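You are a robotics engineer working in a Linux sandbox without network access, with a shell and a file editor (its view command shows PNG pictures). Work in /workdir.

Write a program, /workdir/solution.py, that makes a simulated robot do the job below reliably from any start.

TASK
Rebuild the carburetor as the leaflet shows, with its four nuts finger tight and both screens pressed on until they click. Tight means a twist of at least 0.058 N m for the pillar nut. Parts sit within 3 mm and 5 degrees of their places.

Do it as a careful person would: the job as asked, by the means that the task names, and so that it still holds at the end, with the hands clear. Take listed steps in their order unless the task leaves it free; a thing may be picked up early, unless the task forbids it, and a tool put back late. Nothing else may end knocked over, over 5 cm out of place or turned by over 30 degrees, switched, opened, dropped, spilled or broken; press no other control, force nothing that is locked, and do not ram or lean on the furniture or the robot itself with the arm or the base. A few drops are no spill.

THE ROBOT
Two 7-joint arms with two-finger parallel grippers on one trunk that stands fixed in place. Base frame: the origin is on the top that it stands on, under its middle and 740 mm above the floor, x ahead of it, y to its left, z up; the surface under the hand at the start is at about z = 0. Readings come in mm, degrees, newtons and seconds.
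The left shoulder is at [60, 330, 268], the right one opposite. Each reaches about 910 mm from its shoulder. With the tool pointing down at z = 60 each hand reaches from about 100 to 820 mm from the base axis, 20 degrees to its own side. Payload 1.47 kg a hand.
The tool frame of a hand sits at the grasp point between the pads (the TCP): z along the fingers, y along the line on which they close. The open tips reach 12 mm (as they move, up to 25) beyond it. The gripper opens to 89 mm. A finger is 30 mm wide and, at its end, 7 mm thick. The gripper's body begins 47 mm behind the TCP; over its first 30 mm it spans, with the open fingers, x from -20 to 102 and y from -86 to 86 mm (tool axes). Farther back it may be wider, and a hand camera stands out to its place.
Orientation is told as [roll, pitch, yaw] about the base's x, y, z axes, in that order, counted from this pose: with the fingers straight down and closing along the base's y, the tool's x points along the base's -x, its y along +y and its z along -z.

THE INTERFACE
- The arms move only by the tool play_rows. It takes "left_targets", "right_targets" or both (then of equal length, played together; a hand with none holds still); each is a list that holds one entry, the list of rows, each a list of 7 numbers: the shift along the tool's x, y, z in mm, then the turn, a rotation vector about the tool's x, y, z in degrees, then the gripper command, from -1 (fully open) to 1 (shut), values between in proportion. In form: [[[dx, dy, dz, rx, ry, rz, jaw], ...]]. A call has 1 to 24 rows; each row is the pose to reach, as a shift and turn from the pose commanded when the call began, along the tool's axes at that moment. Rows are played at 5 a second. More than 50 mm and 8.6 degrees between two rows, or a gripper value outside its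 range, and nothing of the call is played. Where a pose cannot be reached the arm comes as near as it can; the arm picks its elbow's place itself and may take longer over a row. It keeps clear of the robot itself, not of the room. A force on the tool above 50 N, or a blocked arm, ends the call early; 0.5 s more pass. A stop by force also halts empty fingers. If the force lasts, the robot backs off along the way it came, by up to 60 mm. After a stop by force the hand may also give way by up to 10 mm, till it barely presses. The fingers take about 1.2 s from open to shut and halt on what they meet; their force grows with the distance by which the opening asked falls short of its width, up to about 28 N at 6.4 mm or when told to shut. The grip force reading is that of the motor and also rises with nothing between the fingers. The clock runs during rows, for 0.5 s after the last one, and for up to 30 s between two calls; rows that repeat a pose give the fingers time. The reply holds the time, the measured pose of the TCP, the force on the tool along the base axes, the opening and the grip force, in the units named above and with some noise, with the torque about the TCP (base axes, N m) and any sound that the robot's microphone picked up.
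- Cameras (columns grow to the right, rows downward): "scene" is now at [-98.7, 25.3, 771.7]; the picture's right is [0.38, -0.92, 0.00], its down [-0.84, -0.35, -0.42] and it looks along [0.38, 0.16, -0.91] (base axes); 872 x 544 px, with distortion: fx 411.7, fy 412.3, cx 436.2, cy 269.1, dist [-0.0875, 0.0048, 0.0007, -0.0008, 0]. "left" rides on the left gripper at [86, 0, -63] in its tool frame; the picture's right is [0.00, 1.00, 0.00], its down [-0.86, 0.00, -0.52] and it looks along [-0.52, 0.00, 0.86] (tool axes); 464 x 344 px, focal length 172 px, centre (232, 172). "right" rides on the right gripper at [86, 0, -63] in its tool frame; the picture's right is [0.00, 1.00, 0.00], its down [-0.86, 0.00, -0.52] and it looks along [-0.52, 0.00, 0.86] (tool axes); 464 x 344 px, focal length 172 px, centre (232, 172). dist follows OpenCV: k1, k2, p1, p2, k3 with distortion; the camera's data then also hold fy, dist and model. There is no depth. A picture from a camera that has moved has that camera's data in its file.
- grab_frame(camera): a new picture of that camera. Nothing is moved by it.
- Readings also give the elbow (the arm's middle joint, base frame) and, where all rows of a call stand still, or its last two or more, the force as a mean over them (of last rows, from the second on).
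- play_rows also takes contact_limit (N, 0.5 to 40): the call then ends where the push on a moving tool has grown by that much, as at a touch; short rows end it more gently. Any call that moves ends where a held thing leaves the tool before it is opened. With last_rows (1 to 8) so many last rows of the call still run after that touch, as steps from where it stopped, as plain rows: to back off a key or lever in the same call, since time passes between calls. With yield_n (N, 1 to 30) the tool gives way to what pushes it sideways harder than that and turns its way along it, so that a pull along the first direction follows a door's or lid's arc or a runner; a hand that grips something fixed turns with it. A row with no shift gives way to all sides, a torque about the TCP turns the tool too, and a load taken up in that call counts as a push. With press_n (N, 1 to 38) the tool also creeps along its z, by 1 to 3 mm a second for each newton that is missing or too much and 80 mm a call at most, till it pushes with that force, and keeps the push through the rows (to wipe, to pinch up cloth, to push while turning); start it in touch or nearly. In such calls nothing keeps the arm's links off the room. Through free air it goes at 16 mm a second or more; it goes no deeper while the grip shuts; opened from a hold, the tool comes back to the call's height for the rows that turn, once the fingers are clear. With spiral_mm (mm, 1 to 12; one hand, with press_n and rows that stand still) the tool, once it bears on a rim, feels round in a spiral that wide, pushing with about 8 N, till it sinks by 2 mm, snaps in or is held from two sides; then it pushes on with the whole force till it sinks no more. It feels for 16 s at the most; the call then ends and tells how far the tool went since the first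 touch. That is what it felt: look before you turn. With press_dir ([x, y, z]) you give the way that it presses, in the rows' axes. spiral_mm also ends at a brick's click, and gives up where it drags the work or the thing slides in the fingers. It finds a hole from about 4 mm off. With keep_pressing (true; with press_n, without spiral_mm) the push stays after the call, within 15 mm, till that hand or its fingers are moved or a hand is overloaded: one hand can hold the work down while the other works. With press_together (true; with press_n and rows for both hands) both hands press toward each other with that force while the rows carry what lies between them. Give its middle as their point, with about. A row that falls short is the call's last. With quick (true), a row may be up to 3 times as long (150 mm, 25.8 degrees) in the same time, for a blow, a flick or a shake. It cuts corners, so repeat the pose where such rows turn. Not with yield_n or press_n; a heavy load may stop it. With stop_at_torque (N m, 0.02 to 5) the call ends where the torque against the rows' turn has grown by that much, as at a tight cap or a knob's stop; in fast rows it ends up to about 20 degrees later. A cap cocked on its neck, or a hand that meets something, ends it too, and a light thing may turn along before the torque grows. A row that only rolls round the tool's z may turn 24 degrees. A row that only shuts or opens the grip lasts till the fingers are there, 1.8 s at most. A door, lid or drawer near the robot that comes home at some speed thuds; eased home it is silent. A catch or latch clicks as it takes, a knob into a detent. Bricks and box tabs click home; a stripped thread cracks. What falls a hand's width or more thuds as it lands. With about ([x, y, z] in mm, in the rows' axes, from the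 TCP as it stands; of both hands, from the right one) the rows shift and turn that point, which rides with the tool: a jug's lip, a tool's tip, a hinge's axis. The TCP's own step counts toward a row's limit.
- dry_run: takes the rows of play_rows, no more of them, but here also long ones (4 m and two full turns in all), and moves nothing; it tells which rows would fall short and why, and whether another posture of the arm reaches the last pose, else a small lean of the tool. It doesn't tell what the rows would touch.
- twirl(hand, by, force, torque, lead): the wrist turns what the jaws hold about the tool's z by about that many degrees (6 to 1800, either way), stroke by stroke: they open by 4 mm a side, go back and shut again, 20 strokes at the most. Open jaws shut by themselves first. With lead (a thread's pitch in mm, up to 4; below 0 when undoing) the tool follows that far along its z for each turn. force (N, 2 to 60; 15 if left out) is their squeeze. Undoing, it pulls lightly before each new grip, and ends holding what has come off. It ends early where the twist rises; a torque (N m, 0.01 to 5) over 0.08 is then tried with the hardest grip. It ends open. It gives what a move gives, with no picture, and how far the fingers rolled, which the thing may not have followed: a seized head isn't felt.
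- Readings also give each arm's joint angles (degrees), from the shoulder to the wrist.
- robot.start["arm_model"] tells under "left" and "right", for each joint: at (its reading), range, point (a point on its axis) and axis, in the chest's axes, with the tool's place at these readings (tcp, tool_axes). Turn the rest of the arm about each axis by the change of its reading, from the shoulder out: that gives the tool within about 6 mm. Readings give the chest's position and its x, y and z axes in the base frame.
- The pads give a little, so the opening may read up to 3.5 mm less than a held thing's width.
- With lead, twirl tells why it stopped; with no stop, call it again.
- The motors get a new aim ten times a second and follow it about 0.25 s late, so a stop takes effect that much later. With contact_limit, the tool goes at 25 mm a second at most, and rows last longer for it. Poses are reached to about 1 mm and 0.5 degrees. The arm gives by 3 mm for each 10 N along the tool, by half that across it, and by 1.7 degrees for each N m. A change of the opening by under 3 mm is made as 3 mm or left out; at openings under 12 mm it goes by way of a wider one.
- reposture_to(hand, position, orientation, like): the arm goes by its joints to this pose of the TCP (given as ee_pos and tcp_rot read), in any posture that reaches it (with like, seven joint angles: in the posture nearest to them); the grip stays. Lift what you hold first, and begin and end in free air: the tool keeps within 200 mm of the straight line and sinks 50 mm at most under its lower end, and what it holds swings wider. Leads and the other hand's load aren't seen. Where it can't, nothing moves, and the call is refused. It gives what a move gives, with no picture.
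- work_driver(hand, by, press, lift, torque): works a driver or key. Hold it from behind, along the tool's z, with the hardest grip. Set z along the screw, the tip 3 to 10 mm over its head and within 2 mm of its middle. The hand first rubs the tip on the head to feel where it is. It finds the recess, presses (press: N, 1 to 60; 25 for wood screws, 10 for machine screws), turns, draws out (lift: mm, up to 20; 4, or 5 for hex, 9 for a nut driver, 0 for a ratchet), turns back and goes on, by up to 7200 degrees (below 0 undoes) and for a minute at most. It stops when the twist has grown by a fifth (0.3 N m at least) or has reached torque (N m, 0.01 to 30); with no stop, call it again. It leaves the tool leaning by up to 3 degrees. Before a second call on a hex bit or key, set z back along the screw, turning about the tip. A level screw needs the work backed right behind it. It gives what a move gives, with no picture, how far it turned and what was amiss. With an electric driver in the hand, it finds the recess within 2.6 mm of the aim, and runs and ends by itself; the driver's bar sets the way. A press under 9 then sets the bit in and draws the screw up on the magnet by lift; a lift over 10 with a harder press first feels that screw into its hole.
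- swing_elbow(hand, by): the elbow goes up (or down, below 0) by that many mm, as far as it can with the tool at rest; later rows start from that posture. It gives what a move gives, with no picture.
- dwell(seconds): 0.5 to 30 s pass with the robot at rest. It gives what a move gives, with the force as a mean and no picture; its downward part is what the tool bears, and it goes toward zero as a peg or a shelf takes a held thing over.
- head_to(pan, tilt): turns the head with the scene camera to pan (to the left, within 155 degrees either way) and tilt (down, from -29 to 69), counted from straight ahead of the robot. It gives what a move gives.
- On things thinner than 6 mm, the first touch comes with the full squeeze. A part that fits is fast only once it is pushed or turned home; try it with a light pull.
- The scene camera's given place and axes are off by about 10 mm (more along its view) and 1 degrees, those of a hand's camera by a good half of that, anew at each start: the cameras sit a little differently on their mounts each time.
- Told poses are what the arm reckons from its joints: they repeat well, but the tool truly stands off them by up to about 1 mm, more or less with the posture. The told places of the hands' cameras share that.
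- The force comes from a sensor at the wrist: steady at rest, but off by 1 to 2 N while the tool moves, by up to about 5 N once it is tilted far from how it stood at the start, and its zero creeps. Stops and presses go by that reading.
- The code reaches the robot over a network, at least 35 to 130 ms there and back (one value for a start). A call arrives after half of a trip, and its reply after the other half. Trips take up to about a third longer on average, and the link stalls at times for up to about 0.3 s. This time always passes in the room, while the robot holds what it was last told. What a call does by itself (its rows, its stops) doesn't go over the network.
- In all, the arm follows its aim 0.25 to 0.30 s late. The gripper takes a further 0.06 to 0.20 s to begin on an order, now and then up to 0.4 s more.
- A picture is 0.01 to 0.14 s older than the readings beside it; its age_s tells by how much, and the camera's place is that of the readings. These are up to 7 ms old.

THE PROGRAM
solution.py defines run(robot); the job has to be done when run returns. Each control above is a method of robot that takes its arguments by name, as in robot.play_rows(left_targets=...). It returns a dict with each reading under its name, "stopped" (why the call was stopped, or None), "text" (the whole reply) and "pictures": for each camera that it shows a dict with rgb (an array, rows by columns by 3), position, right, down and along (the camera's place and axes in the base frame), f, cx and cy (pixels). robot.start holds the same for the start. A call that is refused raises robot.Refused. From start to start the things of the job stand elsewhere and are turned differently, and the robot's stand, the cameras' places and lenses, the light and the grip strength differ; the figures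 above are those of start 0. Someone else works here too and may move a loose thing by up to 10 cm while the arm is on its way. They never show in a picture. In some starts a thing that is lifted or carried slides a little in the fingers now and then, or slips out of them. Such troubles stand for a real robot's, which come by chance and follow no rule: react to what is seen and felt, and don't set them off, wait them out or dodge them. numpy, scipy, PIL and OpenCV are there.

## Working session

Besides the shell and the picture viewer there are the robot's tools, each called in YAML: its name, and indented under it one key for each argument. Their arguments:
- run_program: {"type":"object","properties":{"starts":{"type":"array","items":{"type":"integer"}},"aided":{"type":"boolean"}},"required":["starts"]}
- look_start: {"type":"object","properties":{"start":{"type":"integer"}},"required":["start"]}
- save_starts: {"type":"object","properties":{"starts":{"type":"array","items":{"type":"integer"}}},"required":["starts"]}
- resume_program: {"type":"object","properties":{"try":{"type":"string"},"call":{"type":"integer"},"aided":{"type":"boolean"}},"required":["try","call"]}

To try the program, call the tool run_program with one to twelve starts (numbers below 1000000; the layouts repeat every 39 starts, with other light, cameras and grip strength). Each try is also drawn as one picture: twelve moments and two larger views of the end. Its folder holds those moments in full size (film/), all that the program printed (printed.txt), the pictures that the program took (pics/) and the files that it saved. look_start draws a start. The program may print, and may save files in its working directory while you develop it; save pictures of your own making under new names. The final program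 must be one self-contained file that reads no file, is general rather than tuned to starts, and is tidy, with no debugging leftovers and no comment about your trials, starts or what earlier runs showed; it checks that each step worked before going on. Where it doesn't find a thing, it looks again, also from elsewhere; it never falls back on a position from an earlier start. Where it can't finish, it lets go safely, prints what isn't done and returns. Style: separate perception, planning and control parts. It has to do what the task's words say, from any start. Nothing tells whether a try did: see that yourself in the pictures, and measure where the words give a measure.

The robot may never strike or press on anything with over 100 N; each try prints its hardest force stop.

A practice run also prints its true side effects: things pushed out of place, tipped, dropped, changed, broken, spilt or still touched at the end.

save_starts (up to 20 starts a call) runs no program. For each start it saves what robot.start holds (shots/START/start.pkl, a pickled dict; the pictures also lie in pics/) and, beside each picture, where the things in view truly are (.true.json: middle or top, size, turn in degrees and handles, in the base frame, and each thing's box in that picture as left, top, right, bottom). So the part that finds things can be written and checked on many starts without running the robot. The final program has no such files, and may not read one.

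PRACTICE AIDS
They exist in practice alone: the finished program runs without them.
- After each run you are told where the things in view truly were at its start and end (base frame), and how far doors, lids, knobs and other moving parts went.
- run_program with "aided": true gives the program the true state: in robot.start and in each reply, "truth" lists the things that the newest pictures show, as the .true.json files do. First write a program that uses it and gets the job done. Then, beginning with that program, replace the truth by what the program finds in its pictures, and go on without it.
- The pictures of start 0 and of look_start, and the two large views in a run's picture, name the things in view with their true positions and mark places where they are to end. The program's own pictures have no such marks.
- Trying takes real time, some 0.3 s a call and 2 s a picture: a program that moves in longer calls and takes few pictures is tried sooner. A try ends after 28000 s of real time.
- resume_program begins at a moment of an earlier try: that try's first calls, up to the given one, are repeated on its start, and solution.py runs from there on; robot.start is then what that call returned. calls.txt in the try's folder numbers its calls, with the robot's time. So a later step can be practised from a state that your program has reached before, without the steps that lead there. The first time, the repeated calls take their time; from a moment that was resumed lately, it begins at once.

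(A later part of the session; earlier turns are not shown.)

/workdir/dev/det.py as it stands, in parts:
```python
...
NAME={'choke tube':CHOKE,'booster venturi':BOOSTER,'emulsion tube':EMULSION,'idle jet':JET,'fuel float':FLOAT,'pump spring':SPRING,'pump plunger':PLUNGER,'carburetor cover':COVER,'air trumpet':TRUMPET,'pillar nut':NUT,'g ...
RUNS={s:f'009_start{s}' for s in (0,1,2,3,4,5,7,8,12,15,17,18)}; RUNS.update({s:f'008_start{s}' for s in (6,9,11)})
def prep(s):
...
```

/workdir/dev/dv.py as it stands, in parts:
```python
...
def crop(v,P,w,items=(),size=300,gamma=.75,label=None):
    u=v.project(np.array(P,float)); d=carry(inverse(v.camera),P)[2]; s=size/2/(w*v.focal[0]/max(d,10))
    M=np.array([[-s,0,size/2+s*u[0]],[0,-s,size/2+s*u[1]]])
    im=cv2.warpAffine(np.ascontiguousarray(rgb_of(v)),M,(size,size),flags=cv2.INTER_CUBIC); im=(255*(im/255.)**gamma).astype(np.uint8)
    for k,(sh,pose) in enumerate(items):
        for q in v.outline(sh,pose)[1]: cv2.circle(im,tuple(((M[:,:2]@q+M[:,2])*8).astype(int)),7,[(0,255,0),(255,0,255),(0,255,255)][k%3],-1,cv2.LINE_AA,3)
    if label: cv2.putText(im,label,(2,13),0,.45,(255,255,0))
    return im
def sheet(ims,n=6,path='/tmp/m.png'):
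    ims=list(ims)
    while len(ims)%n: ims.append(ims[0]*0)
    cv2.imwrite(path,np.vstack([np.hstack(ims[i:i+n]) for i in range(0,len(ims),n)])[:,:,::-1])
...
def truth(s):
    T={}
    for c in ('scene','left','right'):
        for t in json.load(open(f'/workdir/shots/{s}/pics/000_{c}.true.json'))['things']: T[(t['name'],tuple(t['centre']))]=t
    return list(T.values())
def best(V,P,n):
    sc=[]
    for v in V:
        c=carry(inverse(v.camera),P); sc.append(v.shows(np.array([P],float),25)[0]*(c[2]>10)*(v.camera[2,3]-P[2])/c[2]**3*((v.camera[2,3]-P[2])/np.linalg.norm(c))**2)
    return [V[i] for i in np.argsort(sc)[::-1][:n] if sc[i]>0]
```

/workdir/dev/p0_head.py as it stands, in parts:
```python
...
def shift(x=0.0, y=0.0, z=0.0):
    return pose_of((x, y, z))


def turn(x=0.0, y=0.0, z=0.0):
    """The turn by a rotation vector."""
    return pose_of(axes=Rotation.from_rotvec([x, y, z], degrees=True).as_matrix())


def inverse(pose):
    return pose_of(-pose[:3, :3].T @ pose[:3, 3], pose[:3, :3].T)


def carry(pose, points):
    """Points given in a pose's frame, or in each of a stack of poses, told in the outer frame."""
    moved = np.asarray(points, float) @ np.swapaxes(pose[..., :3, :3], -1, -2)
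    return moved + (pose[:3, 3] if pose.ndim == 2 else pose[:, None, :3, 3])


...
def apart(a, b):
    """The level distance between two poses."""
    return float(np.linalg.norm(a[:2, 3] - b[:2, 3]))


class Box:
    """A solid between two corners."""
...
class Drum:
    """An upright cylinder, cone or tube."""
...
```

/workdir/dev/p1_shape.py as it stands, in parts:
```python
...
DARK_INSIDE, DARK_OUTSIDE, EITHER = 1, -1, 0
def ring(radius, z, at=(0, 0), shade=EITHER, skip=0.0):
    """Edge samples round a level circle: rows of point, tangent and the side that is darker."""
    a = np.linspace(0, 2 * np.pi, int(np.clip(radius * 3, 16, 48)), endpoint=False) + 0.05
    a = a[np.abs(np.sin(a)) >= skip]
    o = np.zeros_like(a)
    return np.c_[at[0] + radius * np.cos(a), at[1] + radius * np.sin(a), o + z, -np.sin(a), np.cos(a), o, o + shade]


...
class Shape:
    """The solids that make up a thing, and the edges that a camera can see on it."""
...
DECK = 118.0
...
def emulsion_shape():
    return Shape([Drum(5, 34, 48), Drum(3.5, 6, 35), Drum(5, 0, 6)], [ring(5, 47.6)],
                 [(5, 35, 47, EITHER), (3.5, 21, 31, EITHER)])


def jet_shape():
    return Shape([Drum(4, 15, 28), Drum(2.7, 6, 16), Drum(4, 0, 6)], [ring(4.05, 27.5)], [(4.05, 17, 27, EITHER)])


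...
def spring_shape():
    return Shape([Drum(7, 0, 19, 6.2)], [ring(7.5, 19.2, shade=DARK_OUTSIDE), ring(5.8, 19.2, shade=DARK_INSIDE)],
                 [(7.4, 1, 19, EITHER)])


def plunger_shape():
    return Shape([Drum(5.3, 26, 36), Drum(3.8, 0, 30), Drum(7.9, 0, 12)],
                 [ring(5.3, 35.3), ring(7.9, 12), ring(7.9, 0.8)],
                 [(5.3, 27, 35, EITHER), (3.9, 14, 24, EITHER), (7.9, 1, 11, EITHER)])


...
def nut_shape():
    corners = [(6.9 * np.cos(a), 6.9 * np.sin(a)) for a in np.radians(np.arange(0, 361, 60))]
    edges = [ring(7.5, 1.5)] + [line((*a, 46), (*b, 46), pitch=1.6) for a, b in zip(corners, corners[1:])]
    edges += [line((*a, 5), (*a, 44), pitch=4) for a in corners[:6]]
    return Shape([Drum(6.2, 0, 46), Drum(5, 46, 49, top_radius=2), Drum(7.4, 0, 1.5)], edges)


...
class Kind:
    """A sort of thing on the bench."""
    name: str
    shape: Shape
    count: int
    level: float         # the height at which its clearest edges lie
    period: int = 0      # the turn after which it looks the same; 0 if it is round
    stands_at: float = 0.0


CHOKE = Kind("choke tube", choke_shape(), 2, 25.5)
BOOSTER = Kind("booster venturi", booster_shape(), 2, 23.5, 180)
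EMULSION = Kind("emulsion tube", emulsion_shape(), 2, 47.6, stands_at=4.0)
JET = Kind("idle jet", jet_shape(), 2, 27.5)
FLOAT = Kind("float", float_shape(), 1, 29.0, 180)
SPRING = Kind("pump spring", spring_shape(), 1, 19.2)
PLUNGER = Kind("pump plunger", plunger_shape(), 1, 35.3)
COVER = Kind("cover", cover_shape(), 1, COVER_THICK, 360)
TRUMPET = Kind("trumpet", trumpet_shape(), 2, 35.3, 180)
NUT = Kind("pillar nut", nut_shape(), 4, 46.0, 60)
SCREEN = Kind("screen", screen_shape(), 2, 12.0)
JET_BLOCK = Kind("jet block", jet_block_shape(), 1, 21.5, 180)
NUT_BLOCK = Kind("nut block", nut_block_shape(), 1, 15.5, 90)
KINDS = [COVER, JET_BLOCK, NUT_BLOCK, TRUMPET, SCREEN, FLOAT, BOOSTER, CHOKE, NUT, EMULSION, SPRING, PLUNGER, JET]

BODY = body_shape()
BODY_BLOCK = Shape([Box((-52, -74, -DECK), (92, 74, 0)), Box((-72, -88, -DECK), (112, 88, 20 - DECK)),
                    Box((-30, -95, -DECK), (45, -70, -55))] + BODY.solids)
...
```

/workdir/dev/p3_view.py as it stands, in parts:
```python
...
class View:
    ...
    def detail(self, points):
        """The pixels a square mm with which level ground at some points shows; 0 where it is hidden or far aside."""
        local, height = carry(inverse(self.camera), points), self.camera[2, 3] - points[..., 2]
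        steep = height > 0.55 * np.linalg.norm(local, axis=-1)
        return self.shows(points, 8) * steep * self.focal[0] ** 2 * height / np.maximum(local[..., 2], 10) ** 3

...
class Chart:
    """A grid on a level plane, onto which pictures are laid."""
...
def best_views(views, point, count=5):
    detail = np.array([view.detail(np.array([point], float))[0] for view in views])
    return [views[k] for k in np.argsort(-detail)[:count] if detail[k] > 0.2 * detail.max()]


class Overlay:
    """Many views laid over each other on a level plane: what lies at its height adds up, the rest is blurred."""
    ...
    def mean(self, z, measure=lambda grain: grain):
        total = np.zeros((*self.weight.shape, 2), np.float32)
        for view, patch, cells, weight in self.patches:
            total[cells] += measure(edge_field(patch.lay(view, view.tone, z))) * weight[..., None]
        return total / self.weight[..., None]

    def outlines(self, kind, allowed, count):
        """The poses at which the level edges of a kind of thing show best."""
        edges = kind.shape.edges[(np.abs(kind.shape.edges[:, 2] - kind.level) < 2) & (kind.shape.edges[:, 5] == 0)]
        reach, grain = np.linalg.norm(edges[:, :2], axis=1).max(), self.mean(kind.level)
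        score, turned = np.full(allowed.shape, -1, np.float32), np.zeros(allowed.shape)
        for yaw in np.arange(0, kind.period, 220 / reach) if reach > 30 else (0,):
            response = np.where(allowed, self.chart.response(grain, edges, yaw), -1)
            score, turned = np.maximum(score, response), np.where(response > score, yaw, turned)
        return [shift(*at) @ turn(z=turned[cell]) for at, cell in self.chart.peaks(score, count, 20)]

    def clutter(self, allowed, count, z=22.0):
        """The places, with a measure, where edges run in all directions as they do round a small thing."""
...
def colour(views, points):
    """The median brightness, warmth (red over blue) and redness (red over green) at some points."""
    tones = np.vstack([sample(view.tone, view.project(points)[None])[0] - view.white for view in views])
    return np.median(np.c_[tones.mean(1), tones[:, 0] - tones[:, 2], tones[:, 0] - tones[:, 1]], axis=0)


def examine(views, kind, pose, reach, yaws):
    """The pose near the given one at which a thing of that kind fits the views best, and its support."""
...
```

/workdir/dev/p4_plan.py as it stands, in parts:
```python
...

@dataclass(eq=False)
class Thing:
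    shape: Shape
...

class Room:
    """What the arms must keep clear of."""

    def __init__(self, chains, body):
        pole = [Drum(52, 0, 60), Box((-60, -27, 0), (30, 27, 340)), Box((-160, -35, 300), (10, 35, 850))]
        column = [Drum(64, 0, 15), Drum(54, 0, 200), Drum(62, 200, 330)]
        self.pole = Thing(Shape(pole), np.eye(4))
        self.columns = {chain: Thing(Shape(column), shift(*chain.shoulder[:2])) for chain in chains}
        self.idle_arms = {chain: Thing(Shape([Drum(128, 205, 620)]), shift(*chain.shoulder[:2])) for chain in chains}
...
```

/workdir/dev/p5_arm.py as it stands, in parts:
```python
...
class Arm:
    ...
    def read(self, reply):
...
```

View /tmp/m.png

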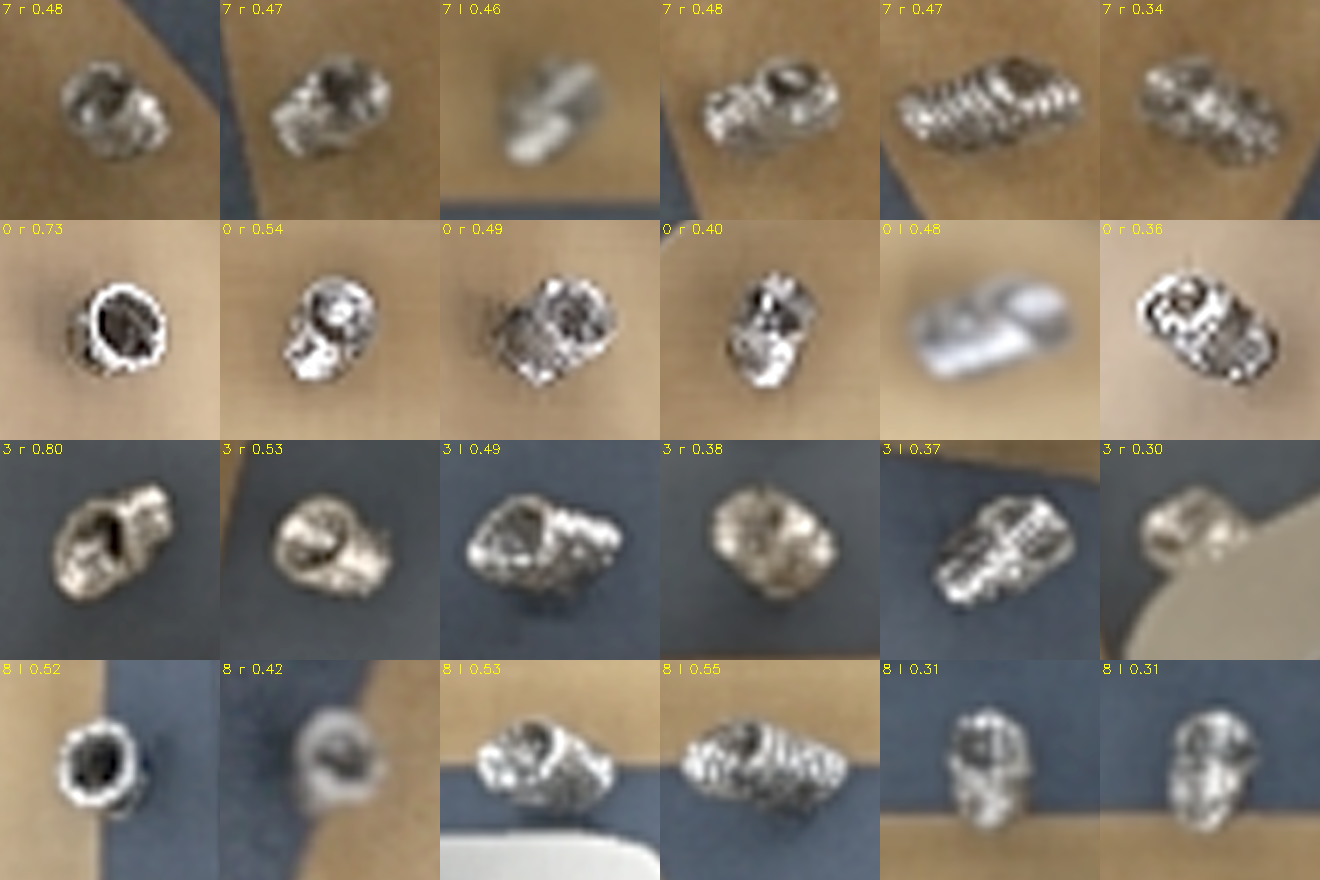

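```bash
cd /workdir/dev; python3 - <<'E'
import re
p=open('p1_shape.py').read()
p=p.replace('''    return Shape([Drum(7, 0, 19, 6.2)], [ring(7.5, 19.2, shade=DARK_OUTSIDE), ring(5.8, 19.2, shade=DARK_INSIDE)],
                 [(7.4, 1, 19, EITHER)])''','''    return Shape([Drum(7.3, 0, 19.3)], [ring(7.5, 19.4), ring(5.2, 19.4, shade=DARK_INSIDE), ring(7.5, 0.8)],
                 [(7.5, 1, 19, EITHER)])''')
p=p.replace('''BODY_BLOCK = Shape([Box((-52, -74, -DECK), (92, 74, 0)), Box((-72, -88, -DECK), (112, 88, 20 - DECK)),''','''BODY_BLOCK = Shape([Box((-52, -74, -DECK), (92, 74, 0)), Box((-52, -87, -DECK), (92, 87, 20 - DECK)),''')
open('p1_shape.py','w').write(p)
E
cat > /tmp/a.py <<'E'
exec(open('det.py').read())
for s in RUNS:
    L,V,b=prep(s); row=[]
    T=truth(s)
    for t in T:
        k=NAME.get(t['name'])
        if k in (SPRING,JET,PLUNGER,EMULSION,NUT) and t['tilt']<10 and (k is SPRING or s<3):
            P=np.array(t['centre']); vs=best_views(V,P,6)
            out=[]
            for k2 in (SPRING,JET,PLUNGER,EMULSION,NUT):
                pose,sc=examine(vs,k2,shift(P[0]+2,P[1]-2,k2.stands_at),5,range(0,k2.period or 1,10))
                c=colour(vs,carry(pose,[(0,0,k2.level-3),(0,0,k2.level-6),(0,0,k2.level-9)]))
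                out.append(f"{k2.name[-5:]} {sc:.2f}"+(f" [{np.linalg.norm(pose[:2,3]-P[:2]):.1f} w{c[1]:.2f}]" if k2 is k else ''))
            print(s,k.name[-6:],'|',' '.join(out))
E
python3 - < /tmp/a.py
```

```text
0 n tube | pring 0.25 e jet 0.19 unger 0.13  tube 0.56 [0.3 w0.69] r nut 0.16
0 n tube | pring 0.28 e jet 0.17 unger 0.11  tube 0.53 [0.4 w0.70] r nut 0.16
0 le jet | pring 0.15 e jet 0.51 [0.4 w-0.00] unger 0.16  tube 0.04 r nut 0.14
0 le jet | pring 0.17 e jet 0.60 [0.3 w-0.06] unger 0.19  tube 0.08 r nut 0.17
0 spring | pring 0.36 [0.4 w0.06] e jet 0.21 unger 0.22  tube -0.01 r nut 0.15
0 lunger | pring 0.30 e jet 0.34 unger 0.58 [0.7 w0.68]  tube 0.14 r nut 0.24
0 ar nut | pring 0.30 e jet 0.24 unger 0.35  tube 0.29 r nut 0.42 [0.7 w0.04]
0 ar nut | pring 0.33 e jet 0.37 unger 0.35  tube 0.39 r nut 0.64 [0.8 w-0.01]
1 n tube | pring 0.26 e jet 0.14 unger 0.16  tube 0.46 [0.5 w0.70] r nut 0.19
1 n tube | pring 0.35 e jet 0.19 unger 0.11  tube 0.61 [0.8 w0.76] r nut 0.19
1 le jet | pring 0.20 e jet 0.49 [0.5 w0.26] unger 0.19  tube 0.05 r nut 0.22
1 le jet | pring 0.16 e jet 0.57 [0.4 w-0.05] unger 0.16  tube 0.16 r nut 0.15
1 spring | pring 0.52 [0.2 w-0.02] e jet 0.28 unger 0.30  tube 0.13 r nut 0.22
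1 lunger | pring 0.27 e jet 0.26 unger 0.67 [0.8 w0.53]  tube 0.22 r nut 0.23
1 ar nut | pring 0.40 e jet 0.21 unger 0.40  tube 0.43 r nut 0.58 [1.0 w-0.02]
1 ar nut | pring 0.33 e jet 0.31 unger 0.34  tube 0.33 r nut 0.57 [0.8 w0.02]
2 n tube | pring 0.30 e jet 0.18 unger 0.12  tube 0.54 [0.1 w0.68] r nut 0.17
2 n tube | pring 0.27 e jet 0.26 unger 0.14  tube 0.53 [0.4 w0.70] r nut 0.16
2 le jet | pring 0.13 e jet 0.58 [0.2 w-0.07] unger 0.19  tube 0.05 r nut 0.19
2 le jet | pring 0.14 e jet 0.52 [0.1 w0.13] unger 0.10  tube 0.03 r nut 0.17
2 spring | pring 0.40 [0.4 w0.02] e jet 0.22 unger 0.25  tube 0.01 r nut 0.18
2 lunger | pring 0.24 e jet 0.28 unger 0.59 [0.6 w0.69]  tube 0.06 r nut 0.23
2 ar nut | pring 0.24 e jet 0.23 unger 0.27  tube 0.33 r nut 0.56 [0.4 w0.00]
2 ar nut | pring 0.31 e jet 0.31 unger 0.35  tube 0.39 r nut 0.64 [0.2 w0.01]
3 spring | pring 0.59 [1.3 w-0.01] e jet 0.36 unger 0.30  tube 0.09 r nut 0.28
4 spring | pring 0.41 [0.8 w-0.01] e jet 0.37 unger 0.26  tube 0.13 r nut 0.25
5 spring | pring 0.45 [0.8 w0.10] e jet 0.39 unger 0.25  tube 0.08 r nut 0.14
7 spring | pring 0.37 [0.5 w0.01] e jet 0.29 unger 0.19  tube 0.03 r nut 0.20
8 spring | pring 0.40 [0.2 w0.01] e jet 0.27 unger 0.18  tube 0.09 r nut 0.18
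12 spring | pring 0.47 [0.3 w0.03] e jet 0.20 unger 0.22  tube 0.10 r nut 0.16
15 spring | pring 0.59 [0.8 w-0.05] e jet 0.23 unger 0.35  tube 0.16 r nut 0.20
17 spring | pring 0.54 [0.7 w-0.01] e jet 0.18 unger 0.26  tube 0.11 r nut 0.16
18 spring | pring 0.56 [0.6 w-0.01] e jet 0.27 unger 0.30  tube 0.02 r nut 0.21
6 spring | pring 0.44 [0.3 w-0.06] e jet 0.30 unger 0.26  tube 0.08 r nut 0.17
9 spring | pring 0.37 [1.2 w0.02] e jet 0.28 unger 0.19  tube 0.04 r nut 0.14
11 spring | pring 0.47 [0.2 w-0.02] e jet 0.22 unger 0.23  tube 0.01 r nut 0.19
```

```bash
cd /workdir/dev; cat > /tmp/a.py <<'E'
exec(open('dv.py').read())
import collections
c=collections.defaultdict(collections.Counter)
for s in range(20):
    for t in truth(s):
        c[t['name']][(tuple(t.get('foot_top_z',())),t.get('tilt'))]+=1
for k,v in c.items(): print(k,dict(v))
E
python3 - < /tmp/a.py; grep -c . /workdir/runs/009_start8/calls.txt; head -c 600 /workdir/runs/009_start8/calls.txt
```

```text
choke tube {((0.0, 26.0), 0): 40}
booster venturi {((0.0, 24.0), 0): 40}
emulsion tube {((4.0, 52.0), 0): 40}
idle jet {((0.0, 28.0), 0): 37}
fuel float {((0.0, 34.0), 0): 20}
pump spring {((0.0, 20.0), 0): 20}
pump plunger {((0.0, 36.0), 0): 20}
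carburetor cover {((0.0, 33.0), 0): 20}
air trumpet {((0.0, 36.0), 0): 39}
pillar nut {((0.0, 49.0), 0): 43, ((-5.0, 18.0), 92): 1}
66
1 7.4 s play_rows
2 11.4 s play_rows
3 11.5 s grab_frame
4 14.6 s play_rows
5 14.7 s grab_frame
6 17.8 s play_rows
7 17.9 s grab_frame
8 21.0 s play_rows
9 21.1 s grab_frame
10 24.2 s play_rows
11 24.3 s grab_frame
12 28.2 s play_rows
13 28.3 s grab_frame
14 31.0 s play_rows
15 31.1 s grab_frame
16 34.4 s play_rows
17 34.5 s grab_frame
18 36.2 s play_rows
19 36.3 s grab_frame
20 39.2 s play_rows
21 39.3 s grab_frame
22 42.1 s play_rows
23 42.2 s grab_frame
24 44.3 s play_rows
25 44.5 s grab_frame
26 48.4 s play_rows
27 48.4 s grab_frame
28 50.5 s play_rows
29 50.6 s grab_frame
30 53.3 s play_r
```

```bash
cd /workdir/dev; python3 - <<'E'
p=open('p1_shape.py').read()
p=p.replace('''    stands_at: float = 0.0
''','''    stands_at: float = 0.0
    metal: str = ""      # brass or steel, where the colour helps to tell a small thing
''')
p=p.replace('EMULSION = Kind("emulsion tube", emulsion_shape(), 2, 47.6, stands_at=4.0)','EMULSION = Kind("emulsion tube", emulsion_shape(), 2, 47.6, stands_at=4.0, metal="brass")')
p=p.replace('jet_shape(), 2, 27.5)','jet_shape(), 2, 27.5, metal="steel")').replace('spring_shape(), 1, 19.2)','spring_shape(), 1, 19.2, metal="steel")').replace('plunger_shape(), 1, 35.3)','plunger_shape(), 1, 35.3, metal="brass")').replace('nut_shape(), 4, 46.0, 60)','nut_shape(), 4, 46.0, 60, metal="steel")')
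p=p.replace('''KINDS = [COVER, JET_BLOCK, NUT_BLOCK, TRUMPET, SCREEN, FLOAT, BOOSTER, CHOKE, NUT, EMULSION, SPRING, PLUNGER, JET]
''','''LARGE_KINDS = [COVER, JET_BLOCK, NUT_BLOCK, TRUMPET, SCREEN, FLOAT, BOOSTER, CHOKE]
SMALL_KINDS = [NUT, EMULSION, SPRING, PLUNGER, JET]


@dataclass(eq=False)
class Thing:
    shape: Shape
    pose: np.ndarray
    kind: Kind = None

    def distance(self, points):
        return self.shape.distance(carry(inverse(self.pose), points))

''')
open('p1_shape.py','w').write(p)
p=open('p4_plan.py').read()
a=p.index('@dataclass(eq=False)\nclass Thing'); b=p.index('class Room')
p=p[:a]+p[b:]
open('p4_plan.py','w').write(p)
p=open('p3_view.py').read()
p=p.replace("self.mean(kind.level)","self.mean(kind.level + kind.stands_at)").replace("return [shift(*at) @ turn(z=turned[cell])","return [shift(*at, kind.stands_at) @ turn(z=turned[cell])")
p+='''

def trial_yaws(kind):
    """The turns worth trying on a thing's proposed pose."""
    if kind.shape.span > 45 and kind is not NUT or kind is FLOAT:
        return range(-6, 7, 2) if kind.period else (0,)
    return range(0, kind.period or 1, 10)


def has_its_colour(views, kind, pose):
    warmth = colour(views, carry(pose, [(0, 0, kind.level - down) for down in (3, 6, 9)]))[1]
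    return {"brass": warmth > 0.33, "steel": warmth < 0.4}.get(kind.metal, True)


def covered(things, points, margin):
    """Which level places lie in or near some things."""
    hit = np.zeros(points.shape[:-1], bool)
    for thing in things:
        near = np.linalg.norm(points[..., :2] - thing.pose[:2, 3], axis=-1) < thing.shape.span + margin
        probes = points[near] * [1, 1, 0] + [0, 0, 5]
        hit[near] |= (thing.distance(probes) < margin) | (np.linalg.norm(probes - thing.pose[:3, 3], axis=-1) < 18 * (
            thing.kind in LARGE_KINDS))
    return hit


def take_stock(views, low, high, is_bench, wanted, known=()):
    """The things that the views show on the bench between two corners; wanted tells how many of each kind."""
    found, overlay = [], Overlay(views, Chart(low, high, 2.0))
    points = overlay.chart.points()
    free = is_bench(points) & ~covered(known, points, 8)
    for kind in (kind for kind in LARGE_KINDS if wanted.get(kind)):
        fits = []
        for pose in overlay.outlines(kind, free, wanted[kind] + 2):
            close = best_views(views, carry(pose, (0, 0, kind.level)), 6)
            if close:
                fits.append((*examine(close, kind, pose, 5, trial_yaws(kind))[::-1], kind))
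        chosen = choose(fits, wanted, 0.45, 30)
        free &= ~covered(chosen, points, 8)
        found += chosen
    if not any(wanted.get(kind) for kind in SMALL_KINDS):
        return found

    overlay = Overlay(views, Chart(low, high, 1.25))
    points, others = overlay.chart.points(), [*known, *found]
    free = is_bench(points) & ~covered([thing for thing in others if thing.kind is not JET_BLOCK], points, 4)
    rack = covered([thing for thing in others if thing.kind is JET_BLOCK], points, 2)
    spots = [at for at, _ in overlay.clutter(free & ~rack, 4 + sum(wanted.get(kind, 0) for kind in SMALL_KINDS))]
    for kind in (kind for kind in SMALL_KINDS if wanted.get(kind)):
        allowed = free if kind is EMULSION else free & ~rack
        spots = [pose[:2, 3] for pose in overlay.outlines(kind, allowed, wanted[kind] + 2)] + spots
    fits, tried = [], []
    for at in spots:
        close = best_views(views, (*at, 25), 6)
        if close and all(np.linalg.norm(at - other) > 3 for other in tried):
            tried.append(at)
            in_rack = covered([thing for thing in others if thing.kind is JET_BLOCK], np.array([[*at, 0]]), 2)[0]
            for kind in [EMULSION] if in_rack else SMALL_KINDS:
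                pose, score = examine(close, kind, shift(*at, kind.stands_at * in_rack), 6, trial_yaws(kind))
                if has_its_colour(close, kind, pose):
                    fits.append((score, pose, kind))
    return found + choose(fits, wanted, 0.3, 14)


def choose(fits, wanted, least, spacing):
    """The best supported fits that lie apart, as things, and of each kind no more than are wanted."""
    chosen, taken = [], []
    for score, pose, kind in sorted(fits, key=lambda fit: -fit[0]):
        if score > least and all(apart(pose, other) > spacing for other in taken):
            taken.append(pose)
            if sum(thing.kind is kind for thing in chosen) < wanted.get(kind, 0):
                chosen.append(Thing(kind.shape, pose, kind))
                chosen[-1].score = score
            else:
                note("  spare", kind.name, score, pose[:2, 3])
    return chosen
'''
open('p3_view.py','w').write(p)
E
cat >> det.py <<'E'
def note(*a): print(*[np.round(x,2) if isinstance(x,(float,np.floating)) else x for x in a])
def bench(b):
    def f(Q):
        P=carry(inverse(b),Q)
        ok=(P[...,1]>-405)&(P[...,1]<425)&~((np.abs(P[...,0]-20)<74)&(np.abs(P[...,1])<76))&~((P[...,0]>240)&(np.abs(P[...,1]+25)<190))&(P[...,0]<360)
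        for y in (330,-330,0): ok&=np.linalg.norm(Q[...,:2]-(60*(y!=0),y),axis=-1)>(72 if y else 58)
        return ok
    return np.maximum(b[:2,3]+(-300,-420),(-30,-9999)),b[:2,3]+(370,450),f
E
cat > /tmp/a.py <<'E'
exec(open('det.py').read())
ALL={}
for s in RUNS:
    L,V,b=prep(s); t0=time.time()
    F=take_stock(V,*bench(b),{k:k.count for k in LARGE_KINDS+SMALL_KINDS})
    bad=[]
    for t in truth(s):
        k=NAME.get(t['name']); 
        if k is None: continue
        d=[np.linalg.norm(carry(f.pose,(20*(k is COVER),0,0))[:2]-t['centre'][:2]) for f in F if f.kind is k]
        if min(d,default=99)>1.8: bad.append((k.name,t['centre'][:2],round(min(d,default=99),1)))
    print(s,len(F),f'{time.time()-t0:.0f}s',bad,'weak',[(f.kind.name,round(f.score,2),f.pose[:2,3].round()) for f in F if f.score<(0.6 if f.kind in LARGE_KINDS else .38)])
    ALL[s]=(b,[(f.kind.name,f.pose,f.score) for f in F])
pickle.dump(ALL,open('stock.pkl','wb'))
E
python3 - < /tmp/a.py | sed 's/np.float64//g;s/array//g'
```

```text
  spare jet block 0.56 [ 413.1  -232.18]
  spare jet block 0.49 [ 395.52 -142.47]
  spare booster venturi 0.49 [425.93  13.34]
  spare pump spring 0.33 [215.91 146.52]
  spare pump spring 0.33 [322.62 151.48]
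  spare idle jet 0.33 [ -0.41 355.59]
  spare idle jet 0.3 [ 85.93 428.56]
0 21 12s [('choke tube', [426.0, 14.0], (1.9)), ('trumpet', [434.0, 477.0], (206.7))] weak [('pump spring', (0.37), ([ 127., -154.]))]
  spare cover 0.61 [252.52 131.13]
  spare jet block 0.56 [ 444.05 -201.04]
  spare jet block 0.56 [ 413.29 -114.11]
  spare screen 0.54 [297.84 388.61]
  spare booster venturi 0.47 [301.11 387.67]
  spare booster venturi 0.46 [163.82  58.79]
  spare choke tube 0.71 [300.81 388.64]
  spare choke tube 0.47 [157.16 159.49]
  spare idle jet 0.39 [215.87 100.89]
  spare emulsion tube 0.33 [300.52 429.8 ]
  spare idle jet 0.3 [ -14.86 -336.12]
  spare pump spring 0.3 [321.93 101.96]
1 20 13s [('float', [384.0, 38.0], (1.8)), ('trumpet', [158.0, 160.0], 99), ('trumpet', [301.0, 388.0], 99)] weak []
  spare jet block 0.59 [ 461.94 -214.27]
  spare jet block 0.56 [ 461.24 -122.12]
  spare booster venturi 0.51 [ 185.02 -332.61]
  spare booster venturi 0.5 [ 327.72 -278.99]
  spare choke tube 0.49 [516.92 385.16]
  spare pump spring 0.32 [263.46 101.62]
2 21 15s [('trumpet', [517.0, 384.0], (327.1))] weak [('trumpet', (0.51), ([191., 358.]))]
  spare jet block 0.58 [ 473.95 -207.17]
  spare jet block 0.52 [ 472.26 -115.3 ]
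  spare screen 0.46 [523.44 396.73]
  spare booster venturi 0.51 [ 334.8  -252.13]
  spare choke tube 0.59 [266.6  431.29]
  spare choke tube 0.56 [519.57 396.64]
  spare emulsion tube 0.38 [ 122.44 -374.41]
3 20 15s [('booster venturi', [138.0, 103.0], (1.9)), ('trumpet', [265.0, 433.0], 99), ('trumpet', [518.0, 397.0], 99)] weak []
  spare cover 0.49 [317.61 133.99]
  spare jet block 0.56 [ 472.92 -168.14]
  spare jet block 0.52 [462.59 -76.21]
  spare booster venturi 0.53 [ 211.51 -162.09]
  spare booster venturi 0.5 [182.72 100.41]
  spare choke tube 0.5 [385.33 424.39]
  spare idle jet 0.47 [266.22 100.42]
4 20 16s [('trumpet', [572.0, 331.0], 99), ('trumpet', [385.0, 422.0], 99)] weak []
  spare cover 0.57 [271.23 167.76]
  spare jet block 0.56 [ 399.18 -218.15]
  spare jet block 0.5 [ 441.73 -137.4 ]
  spare booster venturi 0.59 [ 150.82 -214.42]
  spare booster venturi 0.52 [201.46 -99.92]
  spare choke tube 0.62 [341.32 416.59]
  spare idle jet 0.41 [266.51 151.13]
5 20 16s [('booster venturi', [479.0, 94.0], (2.0)), ('trumpet', [342.0, 415.0], (201.8)), ('trumpet', [545.0, 417.0], (2.3)), ('pillar nut', [171.0, 360.0], (74.4))] weak []
  spare jet block 0.57 [ 418.03 -304.73]
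  spare jet block 0.51 [ 411.14 -212.79]
  spare screen 0.72 [374.48 369.36]
  spare booster venturi 0.54 [372.99 367.85]
  spare booster venturi 0.48 [136.83  23.12]
  spare choke tube 0.74 [ 316.05 -141.11]
  spare pump spring 0.37 [ 500.04 -292.55]
  spare pump spring 0.32 [ -6.2  303.46]
7 21 15s [('choke tube', [316.0, -141.0], (242.9)), ('pump spring', [500.0, -293.0], (508.3)), ('trumpet', [373.0, 367.0], (129.1))] weak []
  spare cover 0.47 [364.47 242.99]
  spare jet block 0.59 [456.74 -92.49]
  spare jet block 0.58 [453.42  -0.74]
  spare booster venturi 0.52 [ 267.23 -159.95]
  spare booster venturi 0.49 [221.91  50.46]
  spare choke tube 0.53 [184.39 506.07]
  spare idle jet 0.32 [383.25 201.47]
  spare pump spring 0.32 [263.66 200.93]
8 20 17s [('trumpet', [533.0, 476.0], 99)] weak []
  spare jet block 0.57 [487.78 -26.52]
  spare jet block 0.54 [478.12  64.91]
  spare booster venturi 0.49 [257.36  37.3 ]
  spare choke tube 0.54 [463.45 571.56]
  spare pump spring 0.43 [269.55 298.1 ]
  spare idle jet 0.36 [ 422.88 -184.95]
  spare pump spring 0.35 [262.71 148.84]
  spare pump spring 0.34 [374.81 297.53]
12 20 15s [('trumpet', [142.0, 230.0], 99), ('trumpet', [464.0, 571.0], 99)] weak []
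  spare jet block 0.58 [482.48 315.58]
  spare jet block 0.56 [494.03 224.16]
  spare screen 0.46 [326.1  612.19]
  spare booster venturi 0.51 [204.71 108.56]
  spare booster venturi 0.5 [484.03 431.68]
  spare choke tube 0.51 [325.26 608.33]
  spare pump spring 0.46 [264.77 501.46]
  spare pump spring 0.36 [378.51 348.37]
  spare pump spring 0.32 [374.26 502.88]
15 21 16s [('trumpet', [327.0, 607.0], (329.2)), ('trumpet', [630.0, 738.0], (2.3))] weak []
  spare jet block 0.56 [498.12  78.83]
  spare jet block 0.51 [481.26 169.45]
  spare booster venturi 0.52 [159.54 234.85]
  spare booster venturi 0.5 [293.54 152.18]
  spare pump spring 0.43 [265.32 400.97]
  spare pump spring 0.35 [273.62 248.8 ]
  spare pump spring 0.32 [377.52 248.36]
  spare pump spring 0.32 [373.02 397.24]
  spare idle jet 0.31 [507.74 -81.93]
17 21 13s [('trumpet', [574.0, 645.0], (413.0))] weak []
  spare jet block 0.57 [380.24  -2.77]
  spare jet block 0.56 [375.67  88.93]
  spare booster venturi 0.55 [162.04 249.01]
  spare booster venturi 0.55 [196.77 105.73]
  spare choke tube 0.59 [355.29 657.53]
  spare pump spring 0.37 [374.35 396.62]
  spare idle jet 0.37 [244.97 322.7 ]
18 19 16s [('emulsion tube', [374.0, 112.0], (46.1)), ('idle jet', [245.0, 322.0], (82.0)), ('float', [551.0, 0.0], (2.0)), ('trumpet', [241.0, 731.0], 99), ('trumpet', [356.0, 657.0], 99)] weak []
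  spare jet block 0.6 [411.45 162.73]
  spare jet block 0.6 [417.48  70.74]
  spare booster venturi 0.56 [125.35 -65.47]
  spare booster venturi 0.53 [410.24 -44.5 ]
  spare idle jet 0.37 [  0.07 357.32]
  spare pump spring 0.32 [323.36 197.35]
  spare pump spring 0.31 [214.6  351.25]
6 22 15s [('trumpet', [274.0, 529.0], (1.8)), ('pillar nut', [66.0, 578.0], (1.8))] weak [('trumpet', (0.45), ([366., 656.]))]
  spare cover 0.57 [240.01  82.38]
  spare jet block 0.55 [ 444.7  -270.29]
  spare jet block 0.53 [ 450.59 -177.99]
  spare booster venturi 0.51 [115.61 -70.49]
  spare booster venturi 0.48 [ 245.86 -374.56]
  spare choke tube 0.5 [290.8  381.66]
  spare choke tube 0.48 [194.05 314.09]
  spare pump spring 0.35 [213.85  48.11]
  spare emulsion tube 0.31 [313.04 406.43]
9 20 16s [('choke tube', [247.0, -375.0], (1.9)), ('trumpet', [193.0, 314.0], 99), ('trumpet', [290.0, 380.0], 99)] weak [('pump spring', (0.37), ([ 159., -149.]))]
  spare jet block 0.59 [474.25 139.56]
  spare jet block 0.56 [473.12 231.53]
  spare booster venturi 0.51 [177.77 506.56]
  spare booster venturi 0.5 [557.51 163.01]
  spare choke tube 0.58 [333.84 700.81]
  spare choke tube 0.53 [468.15 774.  ]
  spare pump spring 0.46 [263.48 500.23]
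  spare pump spring 0.31 [372.59 502.53]
11 20 15s [('trumpet', [335.0, 701.0], 99), ('trumpet', [468.0, 774.0], 99)] weak []
```

```bash
cd /workdir/dev; python3 - <<'E'
p=open('p3_view.py').read()
a=p.index('def trial_yaws'); b=p.index('def has_its_colour')
p=p[:a]+'''def trial_yaws(kind):
    """The turns worth trying on a thing's proposed pose."""
    if kind in (COVER, JET_BLOCK, NUT_BLOCK, FLOAT):
        return range(-6, 7, 2)
    return range(0, kind.period or 1, 4 if kind is TRUMPET else 10)


'''+p[b:]
open('p3_view.py','w').write(p)
E
cat > /tmp/a.py <<'E'
exec(open('det.py').read())
ims=[]
for s,P in ((18,(245,322,14)),(15,(264.8,501.5,10)),(12,(374.8,297.5,10))):
    L,V,b=prep(s); P=np.array(P); print(b[:2,3])
    for v in best(V,P,4): ims.append(crop(v,P,90,size=330,label=f'{s} {v.side[0]} {v.detail(P[None])[0]:.2f}',items=[(Shape([Drum(.1,0,.1)],[ring(5,0)]),shift(*P))]))
    while len(ims)%4: ims.append(ims[0]*0)
sheet(ims,4)
E
python3 - < /tmp/a.py
```

```text
[304.7  325.15]
[304.36 425.19]
[304.85 225.12]
```

View /tmp/m.png

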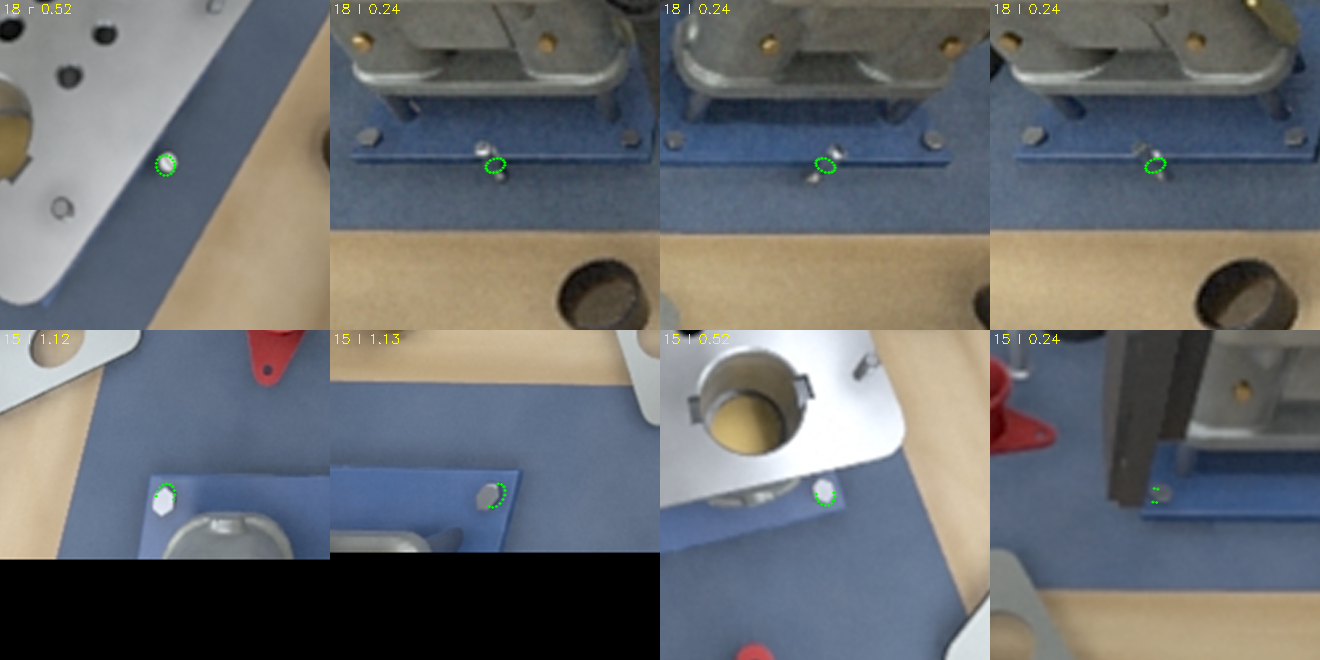

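```bash
cd /workdir/dev; sed -i 's/~((np.abs(P\[...,0\]-20)<74)&(np.abs(P\[...,1\])<76))/~((np.abs(P[...,0]-18)<69)\&(np.abs(P[...,1])<89))/' det.py; cat > evdet.py <<'E'
exec(open('det.py').read())
ALL={}; SP=[]
def note(*a): SP.append((a[1],round(a[2],2),a[3].round().tolist()))
for s in (eval(sys.argv[1]) if len(sys.argv)>1 else RUNS):
    L,V,b=prep(s); t0=time.time(); SP.clear()
    F=take_stock(V,*bench(b),{k:k.count for k in LARGE_KINDS+SMALL_KINDS})
    bad=[]
    for t in truth(s):
        k=NAME.get(t['name'].replace('trumpet','air trumpet') if t['name']=='trumpet' else t['name']); 
        if k is None: continue
        d=[np.linalg.norm(carry(f.pose,(20*(k is COVER),0,0))[:2]-t['centre'][:2]) for f in F if f.kind is k]
        if min(d,default=99)>2.5: bad.append((k.name,t['centre'][:2],round(float(min(d,default=99)),1)))
    miss={k.name:k.count-sum(f.kind is k for f in F) for k in LARGE_KINDS+SMALL_KINDS if sum(f.kind is k for f in F)<k.count}
    low={k.name:min(f.score for f in F if f.kind is k) for k in LARGE_KINDS+SMALL_KINDS if any(f.kind is k for f in F)}
    print(s,f'{time.time()-t0:.0f}s','BAD',bad,'MISS',miss,'weak',[(f.kind.name,round(float(f.score),2),f.pose[:2,3].round().tolist()) for f in F if f.score<(0.6 if f.kind in LARGE_KINDS else .38)],'rivals',[x for x in SP if x[1]>low[x[0]]-.1])
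    pickle.dump((b,[(f.kind.name,f.pose,f.score) for f in F]),open(f'/tmp/stock{s}.pkl','wb'))
E
(python3 evdet.py "(0,1,2,3,4,5,7,8)" > /tmp/o1 2>&1 &  python3 evdet.py "(12,15,17,18,6,9,11)" > /tmp/o2 2>&1; wait); cat /tmp/o1 /tmp/o2
```

```text
0 14s BAD [] MISS {} weak [('pump spring', 0.37, [127.0, -154.0])] rivals []
1 16s BAD [] MISS {} weak [] rivals []
2 15s BAD [] MISS {} weak [] rivals []
3 15s BAD [] MISS {} weak [] rivals []
4 15s BAD [] MISS {} weak [] rivals []
5 17s BAD [('pillar nut', [171.0, 360.0], 74.4)] MISS {'pillar nut': 1} weak [] rivals []
7 14s BAD [('pump spring', [500.0, -293.0], 508.3)] MISS {} weak [] rivals [('pump spring', np.float64(0.37), [500.0, -293.0]), ('pump spring', np.float64(0.32), [-6.0, 303.0])]
8 16s BAD [] MISS {} weak [] rivals []
12 15s BAD [] MISS {} weak [] rivals []
15 15s BAD [] MISS {} weak [] rivals []
17 13s BAD [] MISS {} weak [] rivals []
18 16s BAD [('emulsion tube', [374.0, 112.0], 46.1)] MISS {'emulsion tube': 1} weak [('idle jet', 0.37, [245.0, 323.0])] rivals []
6 16s BAD [] MISS {} weak [] rivals [('idle jet', np.float64(0.37), [0.0, 357.0])]
9 16s BAD [] MISS {} weak [('pump spring', 0.37, [159.0, -149.0])] rivals []
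11 14s BAD [] MISS {} weak [] rivals []
```

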